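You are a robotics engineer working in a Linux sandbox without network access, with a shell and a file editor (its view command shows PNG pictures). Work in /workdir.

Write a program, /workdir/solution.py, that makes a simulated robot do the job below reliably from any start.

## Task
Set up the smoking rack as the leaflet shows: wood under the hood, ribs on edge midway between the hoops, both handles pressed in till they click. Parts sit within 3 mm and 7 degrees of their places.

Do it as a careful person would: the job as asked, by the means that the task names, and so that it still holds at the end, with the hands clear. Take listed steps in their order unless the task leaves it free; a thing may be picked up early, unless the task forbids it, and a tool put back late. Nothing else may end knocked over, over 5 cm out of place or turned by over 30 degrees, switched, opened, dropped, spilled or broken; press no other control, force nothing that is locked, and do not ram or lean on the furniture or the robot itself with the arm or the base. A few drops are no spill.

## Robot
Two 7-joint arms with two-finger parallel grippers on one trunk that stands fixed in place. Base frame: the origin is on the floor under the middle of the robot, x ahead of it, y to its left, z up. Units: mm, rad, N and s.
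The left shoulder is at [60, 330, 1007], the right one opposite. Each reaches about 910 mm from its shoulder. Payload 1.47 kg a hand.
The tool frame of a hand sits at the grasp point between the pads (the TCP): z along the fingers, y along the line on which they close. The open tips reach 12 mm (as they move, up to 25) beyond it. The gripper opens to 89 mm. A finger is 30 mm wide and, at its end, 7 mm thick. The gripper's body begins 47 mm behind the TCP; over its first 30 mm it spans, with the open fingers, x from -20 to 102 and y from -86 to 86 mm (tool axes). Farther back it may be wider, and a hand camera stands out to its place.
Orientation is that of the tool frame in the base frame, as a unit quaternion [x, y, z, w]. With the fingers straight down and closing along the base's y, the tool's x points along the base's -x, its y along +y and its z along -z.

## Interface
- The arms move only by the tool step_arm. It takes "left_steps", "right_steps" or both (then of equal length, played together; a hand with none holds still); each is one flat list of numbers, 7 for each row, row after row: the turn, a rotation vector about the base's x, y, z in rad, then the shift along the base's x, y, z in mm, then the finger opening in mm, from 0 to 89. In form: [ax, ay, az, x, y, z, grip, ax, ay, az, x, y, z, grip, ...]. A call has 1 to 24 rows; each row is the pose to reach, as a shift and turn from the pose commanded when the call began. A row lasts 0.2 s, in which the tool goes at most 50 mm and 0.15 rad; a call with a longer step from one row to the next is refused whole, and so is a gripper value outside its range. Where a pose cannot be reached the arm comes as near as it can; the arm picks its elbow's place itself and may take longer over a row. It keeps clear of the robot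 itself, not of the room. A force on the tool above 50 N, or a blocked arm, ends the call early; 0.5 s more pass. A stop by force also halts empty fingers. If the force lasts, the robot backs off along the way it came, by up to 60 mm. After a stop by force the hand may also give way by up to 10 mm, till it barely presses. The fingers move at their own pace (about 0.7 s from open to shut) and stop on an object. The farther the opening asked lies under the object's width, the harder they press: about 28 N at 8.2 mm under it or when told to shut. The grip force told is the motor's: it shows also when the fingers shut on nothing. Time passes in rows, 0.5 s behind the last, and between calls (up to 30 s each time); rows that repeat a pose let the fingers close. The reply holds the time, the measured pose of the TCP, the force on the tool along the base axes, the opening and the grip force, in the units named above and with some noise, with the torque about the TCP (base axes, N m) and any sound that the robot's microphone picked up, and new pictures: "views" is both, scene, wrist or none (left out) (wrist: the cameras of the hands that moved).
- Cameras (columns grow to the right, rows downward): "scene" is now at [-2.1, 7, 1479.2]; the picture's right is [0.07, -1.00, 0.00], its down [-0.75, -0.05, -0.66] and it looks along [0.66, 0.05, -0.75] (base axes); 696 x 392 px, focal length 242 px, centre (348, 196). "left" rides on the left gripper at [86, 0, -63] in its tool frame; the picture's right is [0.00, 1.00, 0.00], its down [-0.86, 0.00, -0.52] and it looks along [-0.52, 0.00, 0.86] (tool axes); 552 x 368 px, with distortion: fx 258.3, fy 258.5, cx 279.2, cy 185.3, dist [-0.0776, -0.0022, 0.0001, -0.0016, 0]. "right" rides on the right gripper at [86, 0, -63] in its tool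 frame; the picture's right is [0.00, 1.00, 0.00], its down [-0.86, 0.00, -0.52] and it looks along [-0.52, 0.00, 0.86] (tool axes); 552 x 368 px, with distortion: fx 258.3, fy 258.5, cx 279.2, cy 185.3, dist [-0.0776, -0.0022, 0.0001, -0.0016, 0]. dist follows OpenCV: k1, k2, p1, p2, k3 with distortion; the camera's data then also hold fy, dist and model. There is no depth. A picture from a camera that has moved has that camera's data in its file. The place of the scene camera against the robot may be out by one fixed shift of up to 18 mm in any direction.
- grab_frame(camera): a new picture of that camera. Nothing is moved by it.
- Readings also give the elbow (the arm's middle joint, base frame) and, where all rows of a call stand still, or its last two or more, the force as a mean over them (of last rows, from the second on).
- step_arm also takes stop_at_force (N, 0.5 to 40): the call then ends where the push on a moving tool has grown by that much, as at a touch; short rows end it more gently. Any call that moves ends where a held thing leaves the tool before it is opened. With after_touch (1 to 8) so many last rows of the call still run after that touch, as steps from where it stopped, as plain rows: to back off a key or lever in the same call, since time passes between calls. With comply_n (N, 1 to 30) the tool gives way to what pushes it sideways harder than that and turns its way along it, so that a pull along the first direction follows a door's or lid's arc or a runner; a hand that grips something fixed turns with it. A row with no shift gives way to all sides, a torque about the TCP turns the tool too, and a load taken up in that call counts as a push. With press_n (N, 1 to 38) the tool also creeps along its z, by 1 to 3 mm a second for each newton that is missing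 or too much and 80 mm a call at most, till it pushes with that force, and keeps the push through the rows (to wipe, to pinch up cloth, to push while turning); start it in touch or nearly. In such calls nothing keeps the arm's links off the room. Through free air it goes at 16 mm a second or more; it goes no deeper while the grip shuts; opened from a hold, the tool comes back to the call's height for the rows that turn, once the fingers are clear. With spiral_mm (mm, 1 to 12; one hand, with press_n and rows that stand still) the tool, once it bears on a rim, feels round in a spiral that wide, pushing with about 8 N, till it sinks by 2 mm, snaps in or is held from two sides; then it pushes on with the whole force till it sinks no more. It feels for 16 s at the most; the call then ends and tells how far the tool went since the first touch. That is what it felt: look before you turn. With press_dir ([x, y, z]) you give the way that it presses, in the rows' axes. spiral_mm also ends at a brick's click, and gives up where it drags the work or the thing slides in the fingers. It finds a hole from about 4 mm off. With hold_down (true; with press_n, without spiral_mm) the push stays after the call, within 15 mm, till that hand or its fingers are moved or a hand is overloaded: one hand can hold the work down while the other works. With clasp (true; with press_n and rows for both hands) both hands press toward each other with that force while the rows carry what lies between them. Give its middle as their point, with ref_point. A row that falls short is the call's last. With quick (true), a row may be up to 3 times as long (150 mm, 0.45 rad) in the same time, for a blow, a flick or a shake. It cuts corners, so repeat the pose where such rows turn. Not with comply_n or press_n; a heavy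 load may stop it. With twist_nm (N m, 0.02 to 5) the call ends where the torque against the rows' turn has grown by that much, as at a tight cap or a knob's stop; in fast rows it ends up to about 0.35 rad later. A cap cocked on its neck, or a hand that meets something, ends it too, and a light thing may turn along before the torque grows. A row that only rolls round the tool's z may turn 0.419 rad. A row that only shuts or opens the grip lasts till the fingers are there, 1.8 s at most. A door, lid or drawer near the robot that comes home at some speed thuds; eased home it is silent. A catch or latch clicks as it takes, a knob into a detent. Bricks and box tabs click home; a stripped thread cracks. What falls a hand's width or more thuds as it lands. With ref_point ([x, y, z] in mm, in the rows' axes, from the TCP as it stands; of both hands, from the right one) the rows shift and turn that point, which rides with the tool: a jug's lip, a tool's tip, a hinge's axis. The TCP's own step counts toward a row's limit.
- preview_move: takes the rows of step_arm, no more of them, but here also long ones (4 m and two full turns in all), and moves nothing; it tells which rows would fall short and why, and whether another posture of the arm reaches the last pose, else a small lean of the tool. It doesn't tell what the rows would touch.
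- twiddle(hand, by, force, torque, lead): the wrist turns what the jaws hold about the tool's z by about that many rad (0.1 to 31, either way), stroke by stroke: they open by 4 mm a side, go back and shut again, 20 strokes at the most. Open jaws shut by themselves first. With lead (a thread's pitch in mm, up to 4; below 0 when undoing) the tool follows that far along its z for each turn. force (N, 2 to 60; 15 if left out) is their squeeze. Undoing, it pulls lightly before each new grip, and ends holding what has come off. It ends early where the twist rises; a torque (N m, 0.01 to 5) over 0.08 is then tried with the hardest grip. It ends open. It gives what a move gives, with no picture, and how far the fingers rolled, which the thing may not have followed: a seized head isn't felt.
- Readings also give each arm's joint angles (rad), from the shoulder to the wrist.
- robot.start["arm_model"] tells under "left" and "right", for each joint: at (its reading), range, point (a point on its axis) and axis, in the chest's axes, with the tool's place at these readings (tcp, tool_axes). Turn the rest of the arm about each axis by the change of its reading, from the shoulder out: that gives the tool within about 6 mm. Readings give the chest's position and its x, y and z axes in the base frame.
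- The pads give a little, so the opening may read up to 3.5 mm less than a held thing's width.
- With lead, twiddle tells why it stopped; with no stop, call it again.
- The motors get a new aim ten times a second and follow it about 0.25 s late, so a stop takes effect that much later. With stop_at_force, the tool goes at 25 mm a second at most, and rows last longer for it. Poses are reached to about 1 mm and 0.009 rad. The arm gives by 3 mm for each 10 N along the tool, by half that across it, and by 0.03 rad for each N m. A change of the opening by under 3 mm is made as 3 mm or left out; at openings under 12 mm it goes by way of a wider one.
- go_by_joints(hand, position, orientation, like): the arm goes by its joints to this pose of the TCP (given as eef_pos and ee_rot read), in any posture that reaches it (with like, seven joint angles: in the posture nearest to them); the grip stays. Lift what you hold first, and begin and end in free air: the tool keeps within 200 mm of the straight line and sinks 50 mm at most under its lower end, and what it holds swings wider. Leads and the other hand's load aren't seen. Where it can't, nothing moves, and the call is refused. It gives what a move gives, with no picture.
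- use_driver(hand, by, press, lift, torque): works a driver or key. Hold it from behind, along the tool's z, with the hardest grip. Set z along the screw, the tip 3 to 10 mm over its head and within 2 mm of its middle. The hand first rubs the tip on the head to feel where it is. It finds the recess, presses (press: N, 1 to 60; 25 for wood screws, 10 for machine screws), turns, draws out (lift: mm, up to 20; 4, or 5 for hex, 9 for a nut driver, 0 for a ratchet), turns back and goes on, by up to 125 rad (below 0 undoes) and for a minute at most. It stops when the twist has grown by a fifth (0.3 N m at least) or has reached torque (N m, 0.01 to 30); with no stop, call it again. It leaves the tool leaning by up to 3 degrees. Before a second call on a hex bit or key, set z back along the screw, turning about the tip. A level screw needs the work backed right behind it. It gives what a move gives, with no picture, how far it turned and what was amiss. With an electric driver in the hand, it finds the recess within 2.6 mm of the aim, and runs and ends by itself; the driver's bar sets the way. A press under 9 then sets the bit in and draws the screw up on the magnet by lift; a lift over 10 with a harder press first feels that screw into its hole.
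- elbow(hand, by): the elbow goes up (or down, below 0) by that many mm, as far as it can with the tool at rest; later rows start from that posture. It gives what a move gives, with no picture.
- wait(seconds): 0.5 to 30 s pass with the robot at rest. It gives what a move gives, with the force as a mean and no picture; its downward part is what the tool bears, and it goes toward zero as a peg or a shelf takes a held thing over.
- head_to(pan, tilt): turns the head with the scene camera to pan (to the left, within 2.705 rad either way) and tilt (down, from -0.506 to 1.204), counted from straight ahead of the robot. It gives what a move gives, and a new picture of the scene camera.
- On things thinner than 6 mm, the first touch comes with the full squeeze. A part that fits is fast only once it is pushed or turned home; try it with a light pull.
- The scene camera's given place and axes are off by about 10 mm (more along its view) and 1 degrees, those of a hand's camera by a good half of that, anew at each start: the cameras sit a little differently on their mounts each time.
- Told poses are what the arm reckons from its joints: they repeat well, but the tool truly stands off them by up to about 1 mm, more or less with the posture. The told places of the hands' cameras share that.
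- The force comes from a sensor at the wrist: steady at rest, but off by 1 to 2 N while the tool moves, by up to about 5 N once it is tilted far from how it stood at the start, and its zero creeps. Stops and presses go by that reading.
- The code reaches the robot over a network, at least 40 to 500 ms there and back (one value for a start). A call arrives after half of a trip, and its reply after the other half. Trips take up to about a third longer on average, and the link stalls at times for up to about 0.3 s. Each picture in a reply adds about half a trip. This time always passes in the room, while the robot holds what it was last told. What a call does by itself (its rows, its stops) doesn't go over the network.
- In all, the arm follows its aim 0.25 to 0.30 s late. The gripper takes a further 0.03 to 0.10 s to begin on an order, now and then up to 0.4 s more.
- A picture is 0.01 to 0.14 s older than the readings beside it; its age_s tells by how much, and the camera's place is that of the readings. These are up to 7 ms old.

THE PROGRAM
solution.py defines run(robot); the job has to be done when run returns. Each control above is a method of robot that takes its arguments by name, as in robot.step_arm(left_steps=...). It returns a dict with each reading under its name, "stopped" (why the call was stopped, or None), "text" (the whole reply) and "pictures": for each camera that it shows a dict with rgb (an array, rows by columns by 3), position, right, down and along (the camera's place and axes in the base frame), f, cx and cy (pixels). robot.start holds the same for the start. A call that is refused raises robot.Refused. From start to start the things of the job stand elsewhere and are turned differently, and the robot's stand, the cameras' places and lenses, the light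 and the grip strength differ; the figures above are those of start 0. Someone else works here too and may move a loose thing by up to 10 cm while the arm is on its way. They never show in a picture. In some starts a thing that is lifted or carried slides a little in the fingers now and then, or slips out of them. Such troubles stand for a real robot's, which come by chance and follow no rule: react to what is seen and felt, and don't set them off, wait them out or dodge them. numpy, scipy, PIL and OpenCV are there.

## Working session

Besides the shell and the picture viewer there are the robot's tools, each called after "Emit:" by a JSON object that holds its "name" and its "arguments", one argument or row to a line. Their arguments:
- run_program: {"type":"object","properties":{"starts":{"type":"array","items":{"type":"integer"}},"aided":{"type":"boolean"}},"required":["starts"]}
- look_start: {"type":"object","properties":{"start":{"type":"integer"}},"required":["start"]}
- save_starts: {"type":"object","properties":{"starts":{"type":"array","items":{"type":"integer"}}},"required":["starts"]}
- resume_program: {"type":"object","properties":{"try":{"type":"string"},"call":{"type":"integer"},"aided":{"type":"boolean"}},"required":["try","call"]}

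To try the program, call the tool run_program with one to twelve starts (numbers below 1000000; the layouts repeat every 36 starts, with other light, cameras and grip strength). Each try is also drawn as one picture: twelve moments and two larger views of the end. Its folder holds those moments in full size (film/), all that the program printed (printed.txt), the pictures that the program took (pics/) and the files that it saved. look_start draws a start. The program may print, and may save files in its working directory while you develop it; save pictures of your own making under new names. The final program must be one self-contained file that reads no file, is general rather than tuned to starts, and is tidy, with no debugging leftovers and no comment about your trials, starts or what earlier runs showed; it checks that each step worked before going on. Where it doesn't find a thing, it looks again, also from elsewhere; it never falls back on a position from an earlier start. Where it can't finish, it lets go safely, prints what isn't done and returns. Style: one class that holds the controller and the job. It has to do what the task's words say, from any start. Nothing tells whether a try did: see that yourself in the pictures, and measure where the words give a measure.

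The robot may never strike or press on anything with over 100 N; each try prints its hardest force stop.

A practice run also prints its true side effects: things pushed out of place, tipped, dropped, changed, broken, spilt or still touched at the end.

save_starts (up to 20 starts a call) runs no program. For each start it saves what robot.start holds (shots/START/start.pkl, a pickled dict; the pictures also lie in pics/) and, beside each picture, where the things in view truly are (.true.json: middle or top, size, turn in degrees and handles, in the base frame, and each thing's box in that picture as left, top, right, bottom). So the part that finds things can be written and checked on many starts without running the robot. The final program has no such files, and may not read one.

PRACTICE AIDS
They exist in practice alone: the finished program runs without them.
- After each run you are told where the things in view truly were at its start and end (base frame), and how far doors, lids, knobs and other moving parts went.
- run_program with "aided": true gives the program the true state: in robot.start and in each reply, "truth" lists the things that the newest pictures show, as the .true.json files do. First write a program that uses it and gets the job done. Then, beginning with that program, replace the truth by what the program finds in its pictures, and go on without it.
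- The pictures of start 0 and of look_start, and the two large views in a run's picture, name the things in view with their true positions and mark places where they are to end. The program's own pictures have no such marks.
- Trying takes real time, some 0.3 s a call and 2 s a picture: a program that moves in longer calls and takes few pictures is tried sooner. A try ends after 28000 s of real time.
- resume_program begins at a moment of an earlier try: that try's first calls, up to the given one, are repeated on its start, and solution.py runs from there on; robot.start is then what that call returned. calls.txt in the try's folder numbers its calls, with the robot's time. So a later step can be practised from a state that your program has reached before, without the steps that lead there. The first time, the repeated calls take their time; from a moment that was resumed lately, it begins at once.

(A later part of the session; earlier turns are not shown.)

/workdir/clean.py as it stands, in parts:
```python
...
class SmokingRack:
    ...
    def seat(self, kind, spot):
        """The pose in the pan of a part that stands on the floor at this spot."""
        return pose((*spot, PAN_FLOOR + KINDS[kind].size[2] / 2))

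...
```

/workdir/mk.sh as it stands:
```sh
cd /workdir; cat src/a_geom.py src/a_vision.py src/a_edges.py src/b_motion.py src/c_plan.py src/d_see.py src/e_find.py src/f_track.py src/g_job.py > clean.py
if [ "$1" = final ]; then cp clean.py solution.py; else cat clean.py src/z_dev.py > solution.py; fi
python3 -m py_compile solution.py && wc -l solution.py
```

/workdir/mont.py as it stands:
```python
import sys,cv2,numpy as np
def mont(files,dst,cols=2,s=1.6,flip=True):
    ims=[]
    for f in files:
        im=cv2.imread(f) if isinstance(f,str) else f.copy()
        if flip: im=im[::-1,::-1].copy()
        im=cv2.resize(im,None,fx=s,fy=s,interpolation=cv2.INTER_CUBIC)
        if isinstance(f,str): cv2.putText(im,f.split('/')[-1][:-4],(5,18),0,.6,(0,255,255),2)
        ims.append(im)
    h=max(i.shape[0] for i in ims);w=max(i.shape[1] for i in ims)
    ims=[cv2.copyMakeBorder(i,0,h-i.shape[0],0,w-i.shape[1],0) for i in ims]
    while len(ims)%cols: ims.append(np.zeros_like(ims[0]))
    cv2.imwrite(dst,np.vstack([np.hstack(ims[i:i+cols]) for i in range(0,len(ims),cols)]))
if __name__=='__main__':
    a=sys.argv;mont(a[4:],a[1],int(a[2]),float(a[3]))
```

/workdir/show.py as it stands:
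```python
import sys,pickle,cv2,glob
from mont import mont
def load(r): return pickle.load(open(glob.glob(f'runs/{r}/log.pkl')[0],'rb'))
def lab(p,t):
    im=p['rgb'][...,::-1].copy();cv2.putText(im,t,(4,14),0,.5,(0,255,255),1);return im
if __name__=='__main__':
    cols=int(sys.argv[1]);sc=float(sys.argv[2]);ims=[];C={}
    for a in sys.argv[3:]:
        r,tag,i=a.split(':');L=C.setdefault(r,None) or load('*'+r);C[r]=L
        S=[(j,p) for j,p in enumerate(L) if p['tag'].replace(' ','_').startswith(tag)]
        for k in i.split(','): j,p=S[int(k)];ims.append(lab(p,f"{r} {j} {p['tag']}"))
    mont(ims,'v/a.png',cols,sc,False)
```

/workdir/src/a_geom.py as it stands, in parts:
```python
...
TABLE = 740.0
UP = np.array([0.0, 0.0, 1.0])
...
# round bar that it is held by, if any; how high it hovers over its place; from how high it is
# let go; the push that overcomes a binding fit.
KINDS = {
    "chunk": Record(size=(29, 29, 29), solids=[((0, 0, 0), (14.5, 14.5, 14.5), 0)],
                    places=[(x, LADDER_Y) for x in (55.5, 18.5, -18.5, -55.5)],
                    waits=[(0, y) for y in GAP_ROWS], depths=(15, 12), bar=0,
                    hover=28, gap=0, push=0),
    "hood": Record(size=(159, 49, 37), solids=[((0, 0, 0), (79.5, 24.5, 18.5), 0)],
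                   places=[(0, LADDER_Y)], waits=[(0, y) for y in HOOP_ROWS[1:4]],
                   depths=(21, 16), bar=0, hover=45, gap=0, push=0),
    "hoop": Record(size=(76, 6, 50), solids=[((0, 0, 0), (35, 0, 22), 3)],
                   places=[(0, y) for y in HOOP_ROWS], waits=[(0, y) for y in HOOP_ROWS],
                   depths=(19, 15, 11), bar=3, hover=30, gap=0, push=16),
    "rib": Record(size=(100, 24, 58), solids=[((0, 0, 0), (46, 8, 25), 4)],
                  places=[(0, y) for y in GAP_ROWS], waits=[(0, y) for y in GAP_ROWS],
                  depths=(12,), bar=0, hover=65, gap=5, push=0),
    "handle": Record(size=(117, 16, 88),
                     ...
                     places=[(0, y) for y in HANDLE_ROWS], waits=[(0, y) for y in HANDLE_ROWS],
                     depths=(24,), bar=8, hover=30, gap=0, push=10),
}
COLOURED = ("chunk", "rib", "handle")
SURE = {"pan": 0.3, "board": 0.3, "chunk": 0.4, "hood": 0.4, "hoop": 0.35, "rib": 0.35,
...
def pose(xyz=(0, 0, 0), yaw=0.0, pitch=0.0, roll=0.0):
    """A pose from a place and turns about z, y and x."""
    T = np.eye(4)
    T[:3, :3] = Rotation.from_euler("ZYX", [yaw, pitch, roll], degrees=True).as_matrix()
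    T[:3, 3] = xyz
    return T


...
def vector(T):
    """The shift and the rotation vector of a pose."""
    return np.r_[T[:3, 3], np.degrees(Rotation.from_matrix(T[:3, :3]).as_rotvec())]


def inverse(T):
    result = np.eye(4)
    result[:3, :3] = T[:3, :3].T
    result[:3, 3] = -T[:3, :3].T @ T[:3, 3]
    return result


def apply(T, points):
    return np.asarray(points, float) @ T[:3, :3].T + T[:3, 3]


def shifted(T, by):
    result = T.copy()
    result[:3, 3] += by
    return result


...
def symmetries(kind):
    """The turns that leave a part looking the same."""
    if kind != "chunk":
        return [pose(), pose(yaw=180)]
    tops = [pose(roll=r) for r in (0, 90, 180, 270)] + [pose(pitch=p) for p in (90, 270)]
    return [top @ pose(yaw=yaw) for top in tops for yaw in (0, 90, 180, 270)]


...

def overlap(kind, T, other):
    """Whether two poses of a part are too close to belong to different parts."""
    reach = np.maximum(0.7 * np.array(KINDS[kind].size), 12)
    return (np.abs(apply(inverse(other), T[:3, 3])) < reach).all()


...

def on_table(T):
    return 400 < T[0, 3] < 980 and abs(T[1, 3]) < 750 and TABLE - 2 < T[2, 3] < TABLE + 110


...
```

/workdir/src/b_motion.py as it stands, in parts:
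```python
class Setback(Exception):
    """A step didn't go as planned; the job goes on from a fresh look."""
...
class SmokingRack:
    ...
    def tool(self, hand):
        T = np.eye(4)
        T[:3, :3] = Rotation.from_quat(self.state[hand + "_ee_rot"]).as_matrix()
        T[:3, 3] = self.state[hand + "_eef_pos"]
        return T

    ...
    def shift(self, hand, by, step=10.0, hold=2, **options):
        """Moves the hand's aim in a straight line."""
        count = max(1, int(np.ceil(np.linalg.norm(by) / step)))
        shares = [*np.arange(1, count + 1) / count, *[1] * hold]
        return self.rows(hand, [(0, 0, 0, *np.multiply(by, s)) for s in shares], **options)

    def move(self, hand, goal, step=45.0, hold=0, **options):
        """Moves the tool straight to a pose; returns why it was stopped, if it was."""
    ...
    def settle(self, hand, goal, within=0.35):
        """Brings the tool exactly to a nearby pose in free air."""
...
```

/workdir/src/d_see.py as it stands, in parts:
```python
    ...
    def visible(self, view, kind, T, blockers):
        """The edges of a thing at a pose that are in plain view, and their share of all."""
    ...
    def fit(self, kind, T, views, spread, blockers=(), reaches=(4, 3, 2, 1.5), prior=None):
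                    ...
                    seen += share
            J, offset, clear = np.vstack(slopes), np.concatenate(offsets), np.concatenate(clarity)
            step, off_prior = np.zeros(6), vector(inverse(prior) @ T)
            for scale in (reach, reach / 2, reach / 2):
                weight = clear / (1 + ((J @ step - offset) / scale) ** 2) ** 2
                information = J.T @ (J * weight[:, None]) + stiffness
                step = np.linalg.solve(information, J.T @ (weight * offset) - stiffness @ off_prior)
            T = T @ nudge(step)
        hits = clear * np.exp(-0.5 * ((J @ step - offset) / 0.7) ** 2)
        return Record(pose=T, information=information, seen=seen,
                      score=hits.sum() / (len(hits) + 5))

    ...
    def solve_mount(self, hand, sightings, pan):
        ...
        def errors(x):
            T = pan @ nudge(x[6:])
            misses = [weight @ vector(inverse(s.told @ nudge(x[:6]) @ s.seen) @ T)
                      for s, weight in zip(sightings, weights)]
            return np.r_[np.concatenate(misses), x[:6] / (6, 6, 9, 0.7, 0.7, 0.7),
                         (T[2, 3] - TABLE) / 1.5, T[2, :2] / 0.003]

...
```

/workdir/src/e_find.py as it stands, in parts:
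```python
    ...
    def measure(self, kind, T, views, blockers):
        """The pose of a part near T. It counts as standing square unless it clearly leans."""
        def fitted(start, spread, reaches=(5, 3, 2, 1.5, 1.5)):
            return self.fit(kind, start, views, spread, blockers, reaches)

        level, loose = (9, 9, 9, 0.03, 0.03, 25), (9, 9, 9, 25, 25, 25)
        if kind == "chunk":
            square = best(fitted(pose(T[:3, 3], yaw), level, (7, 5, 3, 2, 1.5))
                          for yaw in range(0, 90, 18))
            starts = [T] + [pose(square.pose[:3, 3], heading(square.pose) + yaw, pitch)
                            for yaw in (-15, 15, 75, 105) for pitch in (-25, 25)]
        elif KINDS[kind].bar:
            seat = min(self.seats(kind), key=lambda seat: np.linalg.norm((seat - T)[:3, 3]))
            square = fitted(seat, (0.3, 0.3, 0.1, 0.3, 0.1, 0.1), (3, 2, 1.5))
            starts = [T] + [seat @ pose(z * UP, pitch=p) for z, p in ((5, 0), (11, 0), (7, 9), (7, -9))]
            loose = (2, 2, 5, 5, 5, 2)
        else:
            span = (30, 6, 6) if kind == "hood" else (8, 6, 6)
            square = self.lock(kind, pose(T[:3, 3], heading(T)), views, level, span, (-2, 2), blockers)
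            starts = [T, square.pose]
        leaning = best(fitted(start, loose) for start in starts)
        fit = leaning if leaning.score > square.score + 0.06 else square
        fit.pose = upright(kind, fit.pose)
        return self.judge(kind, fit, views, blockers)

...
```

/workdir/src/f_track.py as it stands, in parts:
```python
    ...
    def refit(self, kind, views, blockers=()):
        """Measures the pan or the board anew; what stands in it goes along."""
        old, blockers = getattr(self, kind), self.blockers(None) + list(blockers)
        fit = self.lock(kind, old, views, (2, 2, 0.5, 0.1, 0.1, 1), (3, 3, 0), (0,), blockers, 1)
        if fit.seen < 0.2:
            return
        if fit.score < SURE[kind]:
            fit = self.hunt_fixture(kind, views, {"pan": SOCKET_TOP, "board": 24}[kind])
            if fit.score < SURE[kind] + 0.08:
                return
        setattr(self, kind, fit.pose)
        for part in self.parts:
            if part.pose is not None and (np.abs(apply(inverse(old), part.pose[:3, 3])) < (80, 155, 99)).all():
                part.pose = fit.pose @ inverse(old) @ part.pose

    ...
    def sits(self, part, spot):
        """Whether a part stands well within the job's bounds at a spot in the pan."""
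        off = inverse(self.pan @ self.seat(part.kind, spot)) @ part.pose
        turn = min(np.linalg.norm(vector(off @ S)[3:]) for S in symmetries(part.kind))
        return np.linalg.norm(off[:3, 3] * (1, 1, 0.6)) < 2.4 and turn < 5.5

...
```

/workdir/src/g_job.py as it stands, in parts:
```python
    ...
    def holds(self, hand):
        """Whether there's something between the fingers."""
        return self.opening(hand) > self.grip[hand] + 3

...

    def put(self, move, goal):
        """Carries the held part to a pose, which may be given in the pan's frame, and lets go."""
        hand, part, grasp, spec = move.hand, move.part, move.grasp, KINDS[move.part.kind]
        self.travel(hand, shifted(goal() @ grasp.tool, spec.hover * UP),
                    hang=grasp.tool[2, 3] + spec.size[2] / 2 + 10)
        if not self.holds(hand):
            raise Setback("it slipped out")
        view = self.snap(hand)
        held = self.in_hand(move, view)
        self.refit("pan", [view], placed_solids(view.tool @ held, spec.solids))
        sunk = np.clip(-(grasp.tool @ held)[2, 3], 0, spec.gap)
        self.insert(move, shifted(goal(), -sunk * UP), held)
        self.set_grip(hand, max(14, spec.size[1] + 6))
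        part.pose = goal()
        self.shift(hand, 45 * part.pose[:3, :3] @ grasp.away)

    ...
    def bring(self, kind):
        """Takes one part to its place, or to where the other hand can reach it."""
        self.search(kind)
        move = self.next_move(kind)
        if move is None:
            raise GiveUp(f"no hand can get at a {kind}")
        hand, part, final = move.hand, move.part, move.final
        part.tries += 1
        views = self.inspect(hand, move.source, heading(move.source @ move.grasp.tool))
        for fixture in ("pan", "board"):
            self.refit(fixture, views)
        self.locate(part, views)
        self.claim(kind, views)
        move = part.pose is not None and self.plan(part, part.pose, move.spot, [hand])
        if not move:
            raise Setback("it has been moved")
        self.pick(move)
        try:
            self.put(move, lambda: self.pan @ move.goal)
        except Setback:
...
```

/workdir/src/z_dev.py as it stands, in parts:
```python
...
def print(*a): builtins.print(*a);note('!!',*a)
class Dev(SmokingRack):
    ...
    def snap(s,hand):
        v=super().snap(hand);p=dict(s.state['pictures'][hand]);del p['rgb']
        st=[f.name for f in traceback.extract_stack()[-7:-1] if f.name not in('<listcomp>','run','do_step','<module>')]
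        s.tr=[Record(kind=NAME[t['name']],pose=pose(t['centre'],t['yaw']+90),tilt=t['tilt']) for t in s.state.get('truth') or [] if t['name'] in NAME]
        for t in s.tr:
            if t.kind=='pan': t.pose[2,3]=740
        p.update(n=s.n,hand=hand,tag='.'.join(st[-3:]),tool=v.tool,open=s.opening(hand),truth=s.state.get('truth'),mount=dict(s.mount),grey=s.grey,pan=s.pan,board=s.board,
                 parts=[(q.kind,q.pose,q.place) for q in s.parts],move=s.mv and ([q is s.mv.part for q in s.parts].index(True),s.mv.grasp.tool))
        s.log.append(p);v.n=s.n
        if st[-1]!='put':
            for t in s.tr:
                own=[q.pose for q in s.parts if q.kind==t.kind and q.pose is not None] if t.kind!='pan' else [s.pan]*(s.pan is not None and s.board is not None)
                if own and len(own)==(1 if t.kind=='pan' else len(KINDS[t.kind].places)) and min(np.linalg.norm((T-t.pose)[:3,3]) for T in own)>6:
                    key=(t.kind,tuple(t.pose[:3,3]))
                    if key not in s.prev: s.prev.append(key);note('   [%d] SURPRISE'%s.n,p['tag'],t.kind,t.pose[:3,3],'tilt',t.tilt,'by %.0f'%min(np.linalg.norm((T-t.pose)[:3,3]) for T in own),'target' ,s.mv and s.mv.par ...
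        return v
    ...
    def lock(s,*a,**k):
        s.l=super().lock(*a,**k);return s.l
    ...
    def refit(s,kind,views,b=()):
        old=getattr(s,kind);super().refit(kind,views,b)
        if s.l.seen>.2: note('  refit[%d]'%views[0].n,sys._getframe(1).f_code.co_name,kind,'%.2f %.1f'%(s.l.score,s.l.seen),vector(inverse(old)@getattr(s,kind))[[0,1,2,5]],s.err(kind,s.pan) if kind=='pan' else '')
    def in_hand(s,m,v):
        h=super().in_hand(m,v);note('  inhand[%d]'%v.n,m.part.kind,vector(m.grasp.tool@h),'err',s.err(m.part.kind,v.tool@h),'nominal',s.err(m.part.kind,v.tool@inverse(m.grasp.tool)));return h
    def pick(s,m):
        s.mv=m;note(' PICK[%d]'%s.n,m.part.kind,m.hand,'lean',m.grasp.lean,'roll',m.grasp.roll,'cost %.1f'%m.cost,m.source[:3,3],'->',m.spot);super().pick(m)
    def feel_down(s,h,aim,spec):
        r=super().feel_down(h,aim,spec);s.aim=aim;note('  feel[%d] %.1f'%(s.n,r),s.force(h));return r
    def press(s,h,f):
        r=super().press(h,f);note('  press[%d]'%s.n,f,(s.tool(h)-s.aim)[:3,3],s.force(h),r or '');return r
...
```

```bash
cd /workdir; python3 - <<'EOF'
def rep(f,a,b):
    s=open('src/'+f).read();assert a in s,(f,a);open('src/'+f,'w').write(s.replace(a,b))
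rep('d_see.py','(T[2, 3] - TABLE) / 1.5','(T[2, 3] - TABLE) / 0.5')
rep('d_see.py','''        hits = clear * np.exp(-0.5 * ((J @ step - offset) / 0.7) ** 2)''','''        blur = np.maximum(0.7, 0.45 * np.linalg.norm(J[:, :3], axis=1))
        hits = clear * np.exp(-0.5 * ((J @ step - offset) / blur) ** 2)''')
rep('e_find.py','''        fit = leaning if leaning.score > square.score + 0.06 else square
''','''        shift, turn = difference(kind, square.pose, leaning.pose)
        apart = np.linalg.norm(shift) > 4 or turn > 6
        fit = leaning if apart and leaning.score > square.score + 0.07 else square
''')
rep('a_geom.py','''def overlap(''','''def difference(kind, T, other):
    """The shift and the least angle from one pose of a part to another."""
    off = inverse(T) @ other
    return off[:3, 3], min(np.linalg.norm(vector(off @ turn)[3:]) for turn in symmetries(kind))


def overlap(''')
rep('f_track.py','''        off = inverse(self.pan @ self.seat(part.kind, spot)) @ part.pose
        turn = min(np.linalg.norm(vector(off @ S)[3:]) for S in symmetries(part.kind))
        return np.linalg.norm(off[:3, 3] * (1, 1, 0.6)) < 2.4 and turn < 5.5''','''        shift, turn = difference(part.kind, self.pan @ self.seat(part.kind, spot), part.pose)
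        return np.linalg.norm(shift * (1, 1, 0.6)) < 2.3 and turn < 5.5''')
rep('f_track.py','''        fit = self.lock(kind, old, views, (2, 2, 0.5, 0.1, 0.1, 1), (3, 3, 0), (0,), blockers, 1)
        if fit.seen < 0.2:
            return
''','''        seen = sum(self.visible(view, kind, old, blockers)[1] for view in views)
        if seen < 0.1:
            return
        spread = (2, 2, 0.3, 0.03, 0.03, 1 if seen > 0.35 else 0.03)
        fit = self.lock(kind, old, views, spread, (3, 3, 0), (0,), blockers, 1)
''')
rep('f_track.py','''            if part.pose is not None and (np.abs(apply(inverse(old), part.pose[:3, 3])) < (80, 155, 99)).all():''','''            if part.pose is not None and stands_in(old, part.pose):''')
rep('a_geom.py','''def on_table(''','''def stands_in(fixture, T):
    """Whether a part stands in the pan, or in the board's holders."""
    return (np.abs(apply(inverse(fixture), T[:3, 3])[:2]) < (80, 155)).all()


def on_table(''')
rep('g_job.py','''        for fixture in ("pan", "board"):
            self.refit(fixture, views)
''','''        if stands_in(self.pan, part.pose):
            self.refit("pan", views)
        elif KINDS[kind].bar:
            self.refit("board", views)
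''')
s=open('src/g_job.py').read()
a=s.index('    def feel_down');b=s.index('    def put(')
s=s[:a]+'''    def feel_down(self, hand, aim, height):
        """Lowers the tool from a height over its aim until it touches; gives the height left."""
        self.settle(hand, shifted(aim, height * UP))
        self.shift(hand, -height * UP, step=2.5, stop_at_force=4)
        if not self.holds(hand):
            raise Setback("it slipped out")
        return self.tool(hand)[2, 3] - aim[2, 3]

    def insert(self, move, goal, held):
        """Lowers the held part to a pose, feeling for the way in, and pushes it home."""
        hand, spec = move.hand, KINDS[move.part.kind]
        steps = (PROBES[:, ::-1] if spec.bar else PROBES) * spec.play
        aims = [goal @ pose((x, y, spec.gap)) @ inverse(held) for x, y in steps]
        heights = []
        for aim in aims:
            heights.append(self.feel_down(hand, aim, max(heights) + 4 if heights else spec.hover - spec.gap))
            if heights[-1] < (12 if spec.push else 6):
                break
        else:
            aim = aims[np.argmin(heights)]
            self.feel_down(hand, aim, max(heights) + 4)
        if spec.push and (spec.bar < 5 or min(heights) > 4):
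            self.press(hand, spec.push)
            self.press(hand, 1)
        if spec.bar and self.tool(hand)[2, 3] - aim[2, 3] > max(7, max(heights) - 7):
            self.shift(hand, 20 * UP)
            raise Setback("it doesn't go in")

'''+s[b:]
open('src/g_job.py','w').write(s)
rep('b_motion.py','count = max(1, int(np.ceil(np.linalg.norm(by) / step)))','count = int(np.clip(np.ceil(np.linalg.norm(by) / step), 1, 21))')
rep('a_geom.py','hover=28, gap=0, push=0','hover=28, gap=0, play=2.0, push=0')
rep('a_geom.py','hover=45, gap=0, push=0','hover=45, gap=0, play=1.2, push=0')
rep('a_geom.py','hover=30, gap=0, push=16','hover=30, gap=0, play=1.8, push=16')
rep('a_geom.py','hover=65, gap=5, push=0','hover=65, gap=5, play=1.0, push=0')
rep('a_geom.py','hover=30, gap=0, push=10','hover=30, gap=0, play=1.8, push=10')
rep('a_geom.py','# let go; the push','# let go; its play there; the push')
rep('a_geom.py','COLOURED =','''PROBES = np.array([(0, 0), (0, 1), (0, -1), (1, 0), (-1, 0), (0, 2), (0, -2),
                   (1, 1), (-1, -1), (1, -1), (-1, 1)])
COLOURED =''')
rep('z_dev.py','''        old=getattr(s,kind);super().refit(kind,views,b)
        if s.l.seen>.2:''','''        old=getattr(s,kind);s.l=None;super().refit(kind,views,b)
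        if s.l:''')
rep('z_dev.py',"def in_hand(s,m,v):\n        h=super().in_hand(m,v);","def in_hand(s,m,v):\n        h=super().in_hand(m,v);s.hv=v;")
rep('z_dev.py',"[(q.kind,q.pose,q.place) for q in s.parts]","[(q.kind,q.pose,q.place) for q in s.parts],spot=s.mv and s.mv.spot")
EOF
sh mk.sh
cat > rep.py <<'EOF'
"""Short report on runs: only what is unusual."""
import sys,glob,re,numpy as np
def arr(t): return [np.array(a.split(),float) for a in re.findall(r'\[([-\d. ]+ [-\d. ]+)\]',t)]
for pat in sys.argv[1:]:
  for d in sorted(glob.glob(f'runs/{pat}*')):
    L=open(d+'/notes.txt').read().split('\n');print('==',d[5:],L[-2]);pick='';feels=[];out=[]
    for l in L:
        w=l.split();show=False
        if not w: continue
        if not w[0].startswith('feel') and feels:
            if len(feels)>1: print('     ',pick,'feels',*feels)
            feels=[]
        A=arr(l)
        if w[0].startswith('PICK'): pick=' '.join(w[:7]);kind=w[1]
        elif w[0].startswith('feel'): feels.append(w[1])
        elif w[0]=='!!': show='set up' not in l
        elif w[0].startswith('claim'): show='None' in l or not w[0].endswith('[4]') or any(np.abs(a).max()>3 for a in A)
        elif w[0]=='survey': show=np.abs(A[0]).max()>1.6 if A else False
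        elif w[0].startswith('locate'): show='BAD' in l or float(w[3])<.45 or any(np.abs(a).max()>2.3 for a in A[:1]) or len(A)>1 and np.hypot(*A[1][:2])>1.8
        elif w[0].startswith('still'): show='ALARM' in l or float(w[2])<.4 or np.abs(A[0]).max()>2.5
        elif w[0].startswith('inhand'): show=np.abs(A[0][:3]).max()>3 or np.abs(A[0][3:]).max()>4 or any(np.abs(a).max()>2.6 for a in A[1:])
        elif w[0].startswith('refit'): show=float(w[3])<.45 or np.abs(A[0]).max()>2.5 or len(A)>1 and np.abs(A[1]).max()>2.3
        elif w[0].startswith('press'): show=w[1]=='38' or 'stopped' in l
        elif w[0].startswith('['): show=not l.rstrip().endswith('press press snap None')
        elif w[0]!='END': show=True
        if show: print('  ',' '.join(w)[:190])
EOF
```

```text
1383 solution.py
```

Emit:
{"name": "run_program", "arguments": {
  "starts": [72,74,78,84],
  "aided": true
}}

```text
start 72: the program ran to its end; ended at 1222 s after 790 calls; force stops 0; side effects: none; picture: runs/018_start72/film.png
truly, at the start (base frame, mm): smoking pan middle [688.0, 145.0, 749.0], turned -84.0 degrees; hickory chunk middle [532.0, -149.0, 754.0], turned 95.0 degrees; hickory chunk middle [545.0, -34.0, 754.0], turned -48.0 degrees; hickory chunk middle [835.0, -146.0, 754.0], turned -107.0 degrees; hickory chunk middle [846.0, -253.0, 754.0], turned 173.0 degrees; smoke hood middle [564.0, 433.0, 768.0], turned 11.0 degrees; wire hoop middle [702.0, 353.0, 775.0], turned -79.0 degrees; wire hoop middle [695.0, 389.0, 775.0], turned -79.0 degrees; wire hoop middle [688.0, 424.0, 775.0], turned -79.0 degrees; wire hoop middle [682.0, 459.0, 775.0], turned -79.0 degrees; wire hoop middle [675.0, 495.0, 775.0], turned -79.0 degrees; rib portion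 middle [538.0, 90.0, 769.0], turned 1.0 degrees; rib portion middle [720.0, -132.0, 779.0], turned -83.0 degrees; rib portion middle [778.0, -197.0, 779.0], turned -93.0 degrees; rib portion middle [734.0, -255.0, 779.0], turned -87.0 degrees; carrying handle middle [667.0, 536.0, 794.0], turned -79.0 degrees
truly, at the end (base frame, mm): smoking pan middle [688.0, 145.0, 749.0], turned -84.0 degrees; smoke hood middle [678.0, 248.0, 763.0], turned 96.0 degrees; wire hoop middle [686.0, 163.0, 770.0], turned -84.0 degrees; wire hoop middle [695.0, 76.0, 770.0], turned -84.0 degrees; wire hoop middle [691.0, 120.0, 770.0], turned -84.0 degrees; wire hoop middle [700.0, 32.0, 770.0], turned -84.0 degrees; wire hoop middle [682.0, 207.0, 770.0], turned -84.0 degrees; rib portion middle [685.0, 186.0, 774.0], turned 96.0 degrees; rib portion middle [699.0, 53.0, 774.0], turned -84.0 degrees; rib portion middle [693.0, 98.0, 774.0], turned -84.0 degrees; rib portion middle [688.0, 142.0, 774.0], turned -84.0 degrees; carrying handle middle [703.0, 0.0, 789.0], turned -84.0 degrees; carrying handle middle [673.0, 291.0, 789.0], turned -84.0 degrees; hoop board middle [636.0, 457.0, 752.0], turned -79.0 degrees; rib board middle [684.0, -167.0, 745.0], turned -83.0 degrees
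chunk: it isn't in its place; looking again
chunk: it isn't in its place; looking again
The rack is set up.

start 74: the program ran to its end; ended at 1033 s after 681 calls; force stops 0; side effects: none; picture: runs/018_start74/film.png
truly, at the start (base frame, mm): smoking pan middle [702.0, -110.0, 749.0], turned -101.0 degrees; hickory chunk middle [560.0, -133.0, 754.0], turned -122.0 degrees; hickory chunk middle [540.0, -209.0, 754.0], turned 37.0 degrees; hickory chunk middle [530.0, -473.0, 764.0], turned -172.0 degrees; hickory chunk middle [773.0, -407.0, 759.0], turned 98.0 degrees; smoke hood middle [628.0, 205.0, 768.0], turned -7.0 degrees; wire hoop middle [736.0, 88.0, 775.0], turned -97.0 degrees; wire hoop middle [740.0, 124.0, 775.0], turned -97.0 degrees; wire hoop middle [744.0, 159.0, 775.0], turned -97.0 degrees; wire hoop middle [748.0, 195.0, 775.0], turned -97.0 degrees; wire hoop middle [753.0, 231.0, 775.0], turned -97.0 degrees; rib portion middle [681.0, -332.0, 779.0], turned -95.0 degrees; rib portion middle [611.0, -378.0, 779.0], turned 68.0 degrees; rib portion middle [667.0, -455.0, 779.0], turned -99.0 degrees; rib portion middle [659.0, -516.0, 779.0], turned -101.0 degrees; carrying handle middle [758.0, 273.0, 794.0], turned -97.0 degrees
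truly, at the end (base frame, mm): smoking pan middle [701.0, -112.0, 749.0], turned -102.0 degrees; smoke hood middle [722.0, -9.0, 763.0], turned -101.0 degrees; wire hoop middle [679.0, -223.0, 770.0], turned -101.0 degrees; wire hoop middle [705.0, -94.0, 770.0], turned -102.0 degrees; wire hoop middle [696.0, -137.0, 770.0], turned -102.0 degrees; wire hoop middle [688.0, -180.0, 770.0], turned -102.0 degrees; wire hoop middle [714.0, -51.0, 770.0], turned -102.0 degrees; rib portion middle [710.0, -72.0, 774.0], turned -101.0 degrees; rib portion middle [684.0, -202.0, 774.0], turned 79.0 degrees; rib portion middle [703.0, -115.0, 774.0], turned -102.0 degrees; rib portion middle [692.0, -158.0, 774.0], turned -101.0 degrees; carrying handle middle [673.0, -255.0, 789.0], turned -102.0 degrees; carrying handle middle [731.0, 31.0, 789.0], turned -102.0 degrees; rib board middle [631.0, -419.0, 745.0], turned -97.0 degrees; hoop board middle [704.0, 206.0, 752.0], turned -97.0 degrees
chunk: it isn't in its place; looking again
The rack is set up.

start 78: the program ran to its end; ended at 1168 s after 735 calls; force stops 0; side effects: none; picture: runs/018_start78/film.png
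truly, at the start (base frame, mm): smoking pan middle [701.0, -20.0, 749.0], turned 93.0 degrees; hickory chunk middle [506.0, -279.0, 754.0], turned 123.0 degrees; hickory chunk middle [532.0, -197.0, 760.0], turned -45.0 degrees; hickory chunk middle [560.0, -385.0, 764.0], turned -68.0 degrees; hickory chunk middle [546.0, -457.0, 764.0], turned 67.0 degrees; smoke hood middle [559.0, 276.0, 768.0], turned 30.0 degrees; wire hoop middle [698.0, 182.0, 775.0], turned -90.0 degrees; wire hoop middle [698.0, 218.0, 775.0], turned -90.0 degrees; wire hoop middle [697.0, 254.0, 775.0], turned -90.0 degrees; wire hoop middle [697.0, 290.0, 775.0], turned -90.0 degrees; wire hoop middle [697.0, 326.0, 775.0], turned -90.0 degrees; rib portion middle [699.0, -243.0, 779.0], turned -87.0 degrees; rib portion middle [760.0, -296.0, 779.0], turned -102.0 degrees; rib portion middle [701.0, -366.0, 779.0], turned -91.0 degrees; rib portion middle [719.0, -427.0, 779.0], turned -114.0 degrees; carrying handle middle [697.0, 368.0, 794.0], turned -90.0 degrees
truly, at the end (base frame, mm): smoking pan middle [683.0, -22.0, 749.0], turned 93.0 degrees; smoke hood middle [688.0, -125.0, 763.0], turned 93.0 degrees; wire hoop middle [684.0, -40.0, 770.0], turned -87.0 degrees; wire hoop middle [686.0, -84.0, 770.0], turned -87.0 degrees; wire hoop middle [693.0, 35.0, 748.0], turned 92.0 degrees; wire hoop middle [682.0, 4.0, 770.0], turned -88.0 degrees; wire hoop middle [697.0, 326.0, 775.0], turned -90.0 degrees; rib portion middle [699.0, -243.0, 779.0], turned -87.0 degrees; rib portion middle [760.0, -296.0, 779.0], turned -102.0 degrees; rib portion middle [701.0, -366.0, 779.0], turned -91.0 degrees; rib portion middle [719.0, -427.0, 779.0], turned -114.0 degrees; carrying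 handle middle [697.0, 368.0, 794.0], turned -90.0 degrees; carrying handle middle [697.0, 412.0, 794.0], turned -90.0 degrees; rib board middle [660.0, -336.0, 745.0], turned -89.0 degrees; hoop board middle [652.0, 296.0, 752.0], turned -90.0 degrees
hoop: it isn't in its place; looking again
hoop: it slipped out; looking again
hoop: it isn't in its place; looking again
hoop: it has been moved; looking again
hoop: it has been moved; looking again
hoop: it has been moved; looking again
hoop: it has been moved; looking again
hoop: it has been moved; looking again
hoop: the fingers didn't close on it squarely; looking again
hoop: the fingers didn't close on it squarely; looking again
hoop: it has been moved; looking again
hoop: it has been moved; looking again
hoop: it has been moved; looking again
hoop: it has been moved; looking again
hoop: it has been moved; looking again
Stopped, as a hoop won't go into its place. Not done: handles, hoops, ribs.

start 84: the program ran to its end; ended at 1151 s after 711 calls; force stops 0; side effects: none; picture: runs/018_start84/film.png
truly, at the start (base frame, mm): smoking pan middle [690.0, -139.0, 749.0], turned -97.0 degrees; hickory chunk middle [520.0, -352.0, 764.0], turned -82.0 degrees; hickory chunk middle [554.0, -191.0, 754.0], turned 150.0 degrees; hickory chunk middle [484.0, -513.0, 759.0], turned 85.0 degrees; hickory chunk middle [735.0, -563.0, 764.0], turned -11.0 degrees; smoke hood middle [615.0, 174.0, 768.0], turned -5.0 degrees; wire hoop middle [726.0, 60.0, 775.0], turned -95.0 degrees; wire hoop middle [729.0, 96.0, 775.0], turned -95.0 degrees; wire hoop middle [732.0, 131.0, 775.0], turned -95.0 degrees; wire hoop middle [736.0, 167.0, 775.0], turned -95.0 degrees; wire hoop middle [739.0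, 203.0, 775.0], turned -95.0 degrees; rib portion middle [679.0, -362.0, 779.0], turned -95.0 degrees; rib portion middle [672.0, -423.0, 779.0], turned -97.0 degrees; rib portion middle [665.0, -485.0, 779.0], turned -99.0 degrees; rib portion middle [658.0, -546.0, 779.0], turned -101.0 degrees; carrying handle middle [743.0, 245.0, 794.0], turned -95.0 degrees
truly, at the end (base frame, mm): smoking pan middle [690.0, -139.0, 749.0], turned -97.0 degrees; smoke hood middle [703.0, -36.0, 763.0], turned -96.0 degrees; wire hoop middle [677.0, -253.0, 770.0], turned -96.0 degrees; wire hoop middle [683.0, -209.0, 770.0], turned -97.0 degrees; wire hoop middle [693.0, -121.0, 770.0], turned -97.0 degrees; wire hoop middle [688.0, -165.0, 770.0], turned -97.0 degrees; wire hoop middle [698.0, -78.0, 770.0], turned -97.0 degrees; rib portion middle [696.0, -99.0, 774.0], turned -97.0 degrees; rib portion middle [691.0, -143.0, 774.0], turned -96.0 degrees; rib portion middle [685.0, -187.0, 774.0], turned -97.0 degrees; rib portion middle [680.0, -230.0, 774.0], turned -97.0 degrees; carrying handle middle [708.0, 6.0, 789.0], turned -97.0 degrees; carrying handle middle [674.0, -284.0, 789.0], turned -97.0 degrees; rib board middle [629.0, -449.0, 745.0], turned -97.0 degrees; hoop board middle [691.0, 177.0, 752.0], turned -95.0 degrees
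chunk: it isn't in its place; looking again
hood: it isn't where it was seen; looking again
The rack is set up.
```

```bash
cd /workdir; python3 rep.py 018 | head -120
```

```text
== 018_start72 END t 1222.1 calls 790 pics 159
   claim[4] chunk 24s ['[-0.8 -1.8 0.1] y0 t0/90', '[ 0.5 -1. 0.8] y1 t0/90', '[-3.9 1.6 -2. ] y-1 t14/0', '[-1.3 0.8 -1. ] y-1 t0/90']
   survey [ 0.6 1.8 -0.1] y0 t0/0 [array([-7. , 2.5, 8.2, -0.2, 0.2, -0.3]), array([-5.4, -6.1, 1.5, 0.2, -0.2, 0.2])]
   still[118] chunk 0.33 [-0.7 0.1 -0. -0. -0.3 -0.1]
   inhand[127] chunk [-1.3 -0.2 -1.5 0. -0. 0. ] err [ 0.7 -1.5 -3.7] y-0 t0/90 nominal [-0.6 -1.6 -2.2] y-0 t0/90
   locate[135] check chunk 0.57 2.0 0.97 [-0.6 -1.3 -0.9] y1 t0/90 [ 1.8 -0.3 -1.3]
   locate[173] bring chunk 0.44 2.0 0.98 [ 0.7 1.7 -0.7] y1 t0/90
   locate[204] check chunk 0.46 2.0 0.96 [ 0.3 0.8 -1.1] y1 t0/90 [ 2.2 0.5 -1.6]
   !! chunk: it isn't in its place; looking again
   locate[237] check chunk 0.50 2.0 0.95 [ 0.3 0.9 -0.9] y1 t0/90 [ 2.2 0.5 -1.4]
   !! chunk: it isn't in its place; looking again
   inhand[291] chunk [-3.6 -0.2 -1.8 -0.1 -3.1 -0.1] err [ 2.8 -1. -4. ] y-17 t3/90 nominal [-0.8 -0.2 -2.2] y-17 t0/90
   inhand[320] chunk [-2.2 -0.3 -1.8 0. -2.2 -0.1] err [-1.2 -1.3 -2.8] y-10 t2/90 nominal [-1.2 0.9 -1. ] y-10 t0/90
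   locate[330] check chunk 0.52 2.0 0.96 [ 0.4 1.1 -0.7] y-1 t0/90 [ 2. 0.7 -1.2]
   locate[413] bring hoop 0.42 2.0 1.00 [-0.3 0.9 -0.3] y-0 t0/0
   locate[570] bring rib 0.43 2.0 0.57 [ 2.1 -0. 0.2] y-0 t0/0
== 018_start74 END t 1033.1 calls 681 pics 139
   claim[4] chunk 5s ['[ 1.5 1.5 -1.7] y0 t20/22', '[ 0.4 -1.9 -0.7] y-1 t0/0', '[-0.6 -1.3 -1.1] y0 t0/0', '[-0.3 4.5 -2.4] y-0 t0/0']
   inhand[66] chunk [-2.7 0.7 1.9 -0.1 20.5 -0. ] err [-3.3 0.7 0.2] y-0 t21/0 nominal [-0.6 -0. -1.8] y-0 t0/0
      PICK[51] chunk left lean 38 roll 0 feels 7.2 6.8 7.0 7.1 5.8
   !! chunk: it isn't in its place; looking again
   inhand[120] chunk [-0.7 -0.9 1.1 0.1 0.2 -0.3] err [-0.3 -1.2 -1.9] y0 t0/1 nominal [ 0.3 -0.2 -2.9] y1 t0/1
   inhand[185] chunk [-0.6 -1.1 1.2 0.1 -0.2 -0. ] err [-1.4 1.1 -1.8] y-1 t0/1 nominal [-0.3 0.5 -3. ] y-1 t0/1
   locate[230] check chunk 0.53 2.0 0.96 [-0.2 1.4 -0.7] y0 t0/0 [ 1.9 -0.2 -1. ]
   locate[523] check rib 0.63 1.6 0.77 [-1. -1.7 0.3] y0 t0/0 [2.1 0.4 0.6]
== 018_start78 END t 1167.4 calls 735 pics 184
   claim[4] hoop 1s ['[-0.2 2.6 -2.2] y1 t8/0', '[-0.2 1. 0.4] y0 t0/0', '[-0.4 0.9 0.4] y0 t0/0', '[-0.9 -0.2 0.6] y0 t0/0', None]
   inhand[166] chunk [-2.8 0.4 -5.3 0. 0.5 0. ] err [-0.3 0.6 -2.6] y0 t1/1 nominal [-0.7 -2.2 2.6] y0 t0/1
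   inhand[209] hood [ 0.7 0.6 -9.6 -0.1 -4.6 -0. ] err [ 0.2 -0.1 -0.6] y0 t5/5 nominal [0.9 0.6 9. ] y0 t0/5
   claim[224] hoop 1s ['[-0.7 -0. 0.7] y0 t0/0']
      PICK[239] hoop left lean 38 roll 0 feels 15.3 15.0 15.6 8.9
   locate[279] check hoop 0.53 2.0 1.00 [0.6 0.3 7.2] y-0 t5/3 [-0.9 -0.8 6.6]
   !! hoop: it isn't in its place; looking again
   [287] SURPRISE bring.inspect.look hoop [705. -81. 770.] tilt 3 by 7 target hoop
   locate[287] bring hoop 0.54 2.0 1.00 [ 0.5 -0.1 6.8] y0 t4/3
   inhand[303] hoop [-0. -0. -0. -0.9 -0. -0.3] err [ 3. -0.4 10.3] y-2 t1/8 nominal [ 3. -0.4 10.3] y-2 t0/8
   refit[303] put pan 0.27 0.9 [0. 0. 0. 0.] [-8.4 -1.4 0.2] y-2 t0/3
      PICK[289] hoop right lean 18 roll 0 feels 20.2 24.1
   !! hoop: it slipped out; looking again
   [320] SURPRISE bring.search.look pan [683. -22. 740.] tilt 0 by 18 target hoop
   [320] SURPRISE bring.search.look chunk [ 707. -123. 759.] tilt 90 by 17 target hoop
   [320] SURPRISE bring.search.look chunk [ 744. -121. 759.] tilt 0 by 18 target hoop
   [320] SURPRISE bring.search.look chunk [ 633. -126. 759.] tilt 0 by 20 target hoop
   [320] SURPRISE bring.search.look chunk [ 670. -125. 759.] tilt 0 by 17 target hoop
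   [320] SURPRISE bring.search.look hood [ 688. -125. 763.] tilt 0 by 19 target hoop
   claim[320] hoop 0s [None]
   claim[325] hoop 1s ['[17.2 1.1 0.1] y1 t3/2']
   [336] SURPRISE bring.inspect.look hoop [686. -83. 777.] tilt 2 by 17 target hoop
   refit[336] bring pan 0.38 1.0 [17.9 0.8 -0.2 -0.8] [-0.5 -0.3 0. ] y-0 t0/0
   locate[362] check hoop 0.43 2.0 1.00 [ 0.3 0.3 -0.3] y-1 t0/0 [-0.1 -0.4 -0. ]
   inhand[462] hoop [-0. 0.1 0. -0.1 0. -0.2] err [-5.9 -0.2 11.8] y-0 t0/1 nominal [-5.9 -0.3 11.8] y-0 t0/1
      PICK[447] hoop left lean 18 roll 0 feels 24.5 24.5 23.0 24.3 24.5 10.5
   [493] SURPRISE check.inspect.look hoop [693. 35. 748.] tilt 90 by 29 target hoop
   locate[493] check hoop 0.16 2.0 1.00 [ 12.8 -13.6 22.6] y1 t0/90 [ 0. -0. -0.] BAD
   locate[493] check hoop 0.44 2.0 1.00 [-0.4 0.1 0.7] y-0 t0/1
   !! hoop: it isn't in its place; looking again
   claim[499] hoop 0s [None]
   claim[503] hoop 1s ['[ 11.4 -13.8 21.9] y2 t9/90']
   locate[513] bring hoop 0.18 2.0 1.00 [ 12.9 -13.8 22.4] y1 t0/90 BAD
   claim[513] hoop 0s [None]
   !! hoop: it has been moved; looking again
   claim[519] hoop 0s [None]
   claim[523] hoop 1s [None]
   claim[534] hoop 0s ['[ -1.6 -35.2 13. ] y0 t1/0']
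   locate[546] bring hoop 0.11 2.0 1.00 [ -0.7 -35.6 0.2] y0 t0/0 BAD
   claim[546] hoop 0s [None]
   !! hoop: it has been moved; looking again
   claim[555] hoop 0s ['- far']
   locate[560] bring hoop 0.15 2.0 1.00 - far BAD
   claim[560] hoop 0s [None]
   !! hoop: it has been moved; looking again
   claim[568] hoop 0s ['- far']
   locate[573] bring hoop 0.34 2.0 1.00 - far BAD
   claim[573] hoop 0s [None]
   !! hoop: it has been moved; looking again
   claim[581] hoop 0s ['- far']
   locate[586] bring hoop 0.34 2.0 1.00 - far BAD
   claim[586] hoop 0s [None]
   !! hoop: it has been moved; looking again
   claim[594] hoop 0s ['- far']
   locate[599] bring hoop 0.38 2.0 1.00 - far
   !! hoop: the fingers didn't close on it squarely; looking again
   locate[623] bring hoop 0.36 2.0 1.00 - far
   !! hoop: the fingers didn't close on it squarely; looking again
   locate[645] bring hoop 0.35 2.0 1.00 - far BAD
   claim[645] hoop 0s [None]
   !! hoop: it has been moved; looking again
   claim[653] hoop 0s [None]
   claim[657] hoop 1s ['[ 10.4 -14.8 27.5] y-1 t12/90']
   locate[667] bring hoop 0.14 2.0 1.00 [ 12.7 -13.9 22.6] y1 t0/90 BAD
   claim[667] hoop 0s [None]
   !! hoop: it has been moved; looking again
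   claim[673] hoop 0s [None]
   claim[677] hoop 1s ['[ 10.6 -12.4 26.4] y0 t9/90']
   locate[687] bring hoop 0.16 2.0 1.00 [ 13. -13.8 22.6] y1 t0/90 BAD
   claim[687] hoop 0s [None]
   !! hoop: it has been moved; looking again
   claim[693] hoop 0s [None]
   claim[697] hoop 1s ['[ 11.1 -13.6 25.6] y2 t9/90']
   locate[707] bring hoop 0.15 2.0 1.00 [ 13. -13.8 22.6] y1 t0/90 BAD
   claim[707] hoop 0s [None]
   !! hoop: it has been moved; looking again
   claim[713] hoop 0s [None]
   claim[717] hoop 1s ['[ 11.2 -14.4 26.3] y-1 t12/90']
   locate[727] bring hoop 0.21 2.0 1.00 [ 14. -13.6 30.2] y3 t10/90 BAD
   claim[727] hoop 0s [None]
   !! hoop: it has been moved; looking again
   !! Stopped, as a hoop won't go into its place. Not done: handles, hoops, ribs.
== 018_start84 END t 1151.0 calls 711 pics 147
   locate[111] bring chunk 0.44 2.0 0.84 [ 0.4 -0.1 -0.2] y1 t0/0
   locate[136] check chunk 0.54 2.0 0.98 [ 0.3 0.1 -0.8] y-0 t0/0 [ 2.5 -0.8 -1.8]
   !! chunk: it isn't in its place; looking again
   [226] SURPRISE bring.pick.pick hood [651. 232. 768.] tilt 0 by 68 target hood
   still[226] hood 0.08 [18.6 3.9 -0.1 0. 0.1 0.5] ALARM
   !! hood: it isn't where it was seen; looking again
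   locate[233] bring hood 0.12 1.9 1.00 - far BAD
   claim[233] hood 1s ['[0.5 0. 0.1] y0 t0/0']
   locate[339] check hoop 0.43 2.0 1.00 [ 0.6 -0.2 0.5] y0 t0/2 [0.2 0.3 0. ]
   locate[345] bring hoop 0.41 2.0 1.00 [-1.1 0.8 0.2] y-0 t0/0
   locate[380] check hoop 0.39 2.0 1.00 [ 0. -0.6 0.4] y0 t0/2
```

```bash
cd /workdir; grep -h -E 'EVENT|LOST|MOVED|descent' runs/012_start{36,38,41,48,66}/notes.txt | cut -c1-170; stat -c '%n %y' runs/018_start*/notes.txt runs/018_start*/solution.py | cut -c1-70; python3 show.py 3 0.9 start36:side:0,1 start38:side:0 start41:side:0,1 start42:side:0 2>&1 | tail -1
```

```text
   EVENT chunk up t 189.7 d [ -0.   -0.3 -25. ] tilt 90 z 759.0 open 19.4 [] stopped in row 6 (left hand): the held thing left the tool; the commanded pose is now the mea
   EVENT chunk hover t 195.2 d [ 38.   -0.1 -22.3] tilt 0 z 759.0 open 19.4 [] None
   MOVED late hood [564. 433. 768.] [575. 489. 768.]
   EVENT rib hover t 557.9 d [ 0.6  0.  -4.7] tilt 1 z 830.0 open 22.4 [] None
   EVENT handle up t 673.4 d [  0.4  -0.4 -25.2] tilt 2 z 794.0 open 5.3 [] stopped in row 7 (left hand): the held thing left the tool; the commanded pose is now the meas
   EVENT handle hover t 677.5 d [ 17.8 287.7 -19.1] tilt 2 z 794.0 open 5.3 [] None
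runs/018_start72/notes.txt 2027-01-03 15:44:34.383522969 +0000
runs/018_start74/notes.txt 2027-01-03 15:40:25.688652278 +0000
runs/018_start78/notes.txt 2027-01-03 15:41:48.870430744 +0000
runs/018_start84/notes.txt 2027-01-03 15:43:23.902942150 +0000
runs/018_start72/solution.py 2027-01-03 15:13:25.589003517 +0000
runs/018_start74/solution.py 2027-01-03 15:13:26.051481830 +0000
runs/018_start78/solution.py 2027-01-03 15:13:27.451320136 +0000
runs/018_start84/solution.py 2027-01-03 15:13:25.982531704 +0000
IndexError: list index out of range
```

View /workdir/v/a.png

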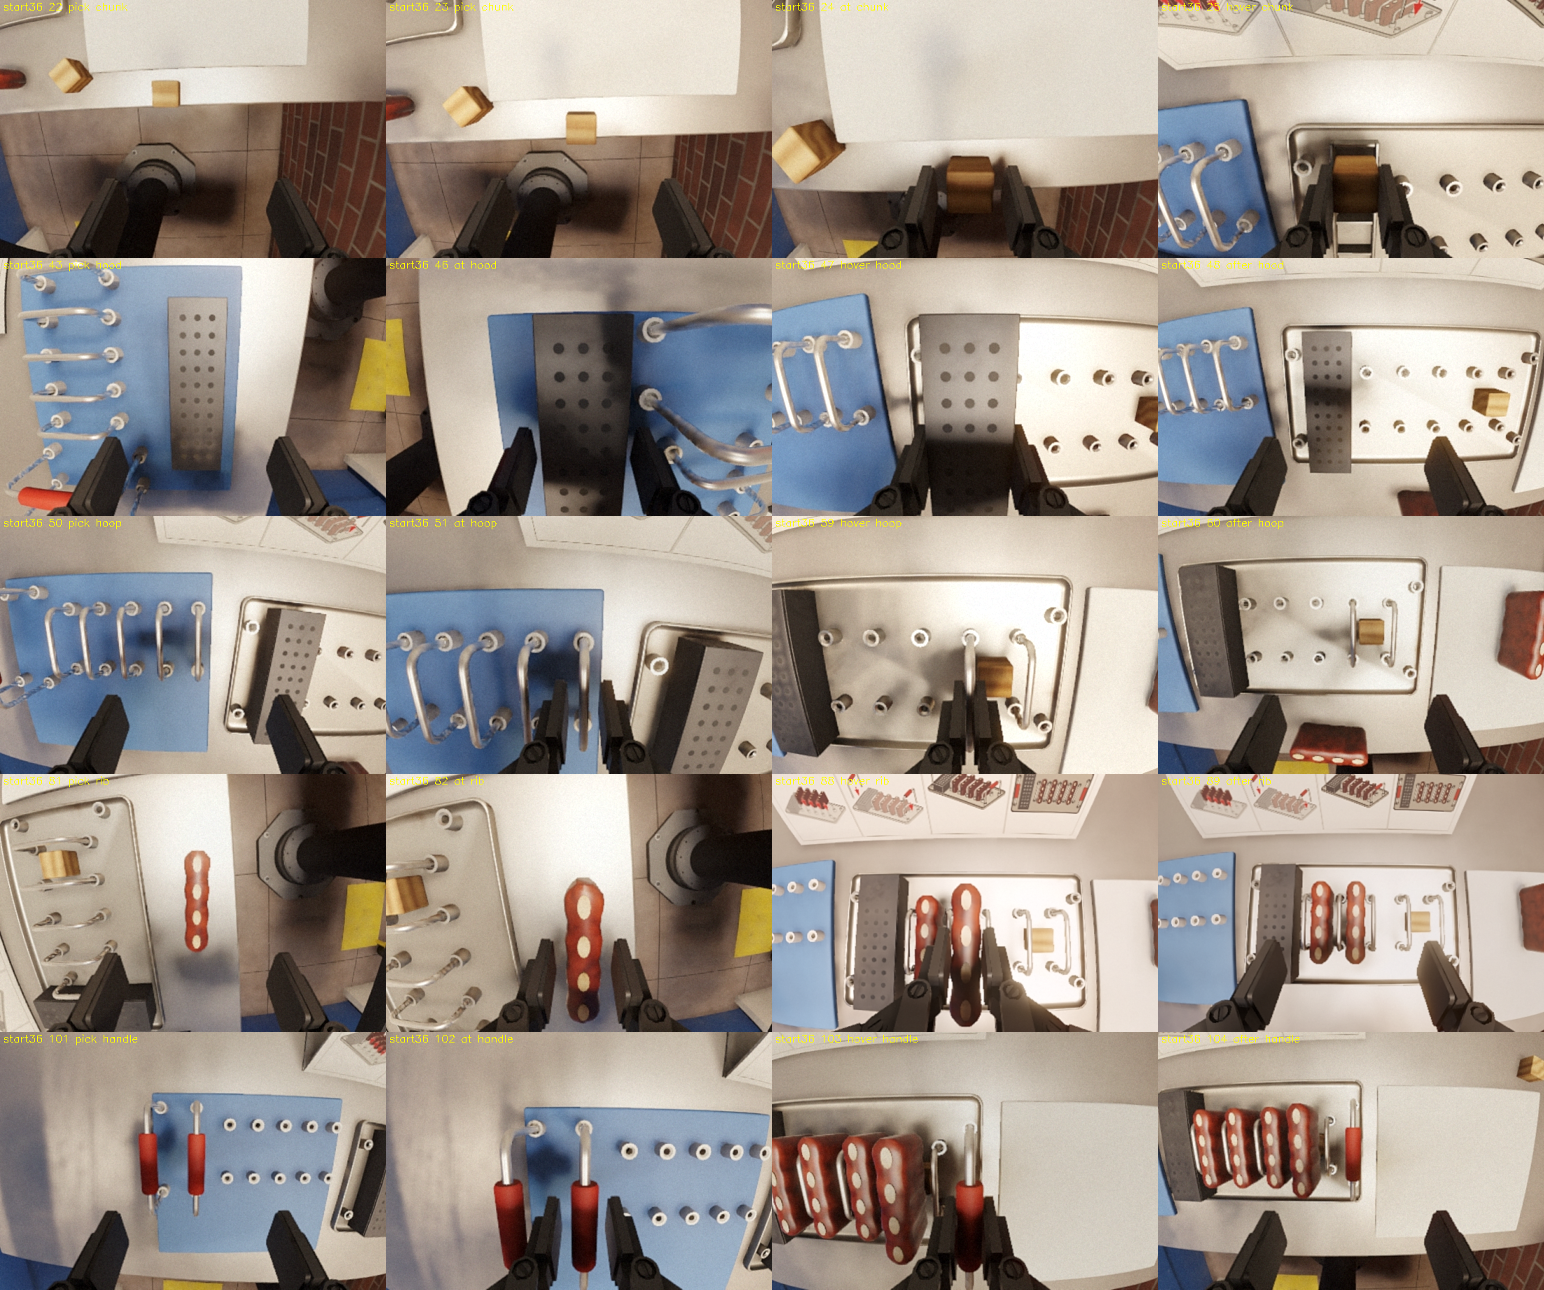

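```bash
cd /workdir; python3 - <<'EOF'
import pickle,glob,cv2
from mont import mont
ims=[]
for f in sorted(glob.glob('runs/012_*/log.pkl')):
    for i,p in enumerate(pickle.load(open(f,'rb'))):
        if p['tag'].startswith('side'):
            im=p['rgb'][...,::-1].copy();cv2.putText(im,f'{f[9:16]} {i} {p["hand"]}',(4,14),0,.5,(0,255,255),1);ims.append(im)
print(len(ims));mont(ims[:9],'v/a.png',3,.95,False)
EOF
```

```text
13
```

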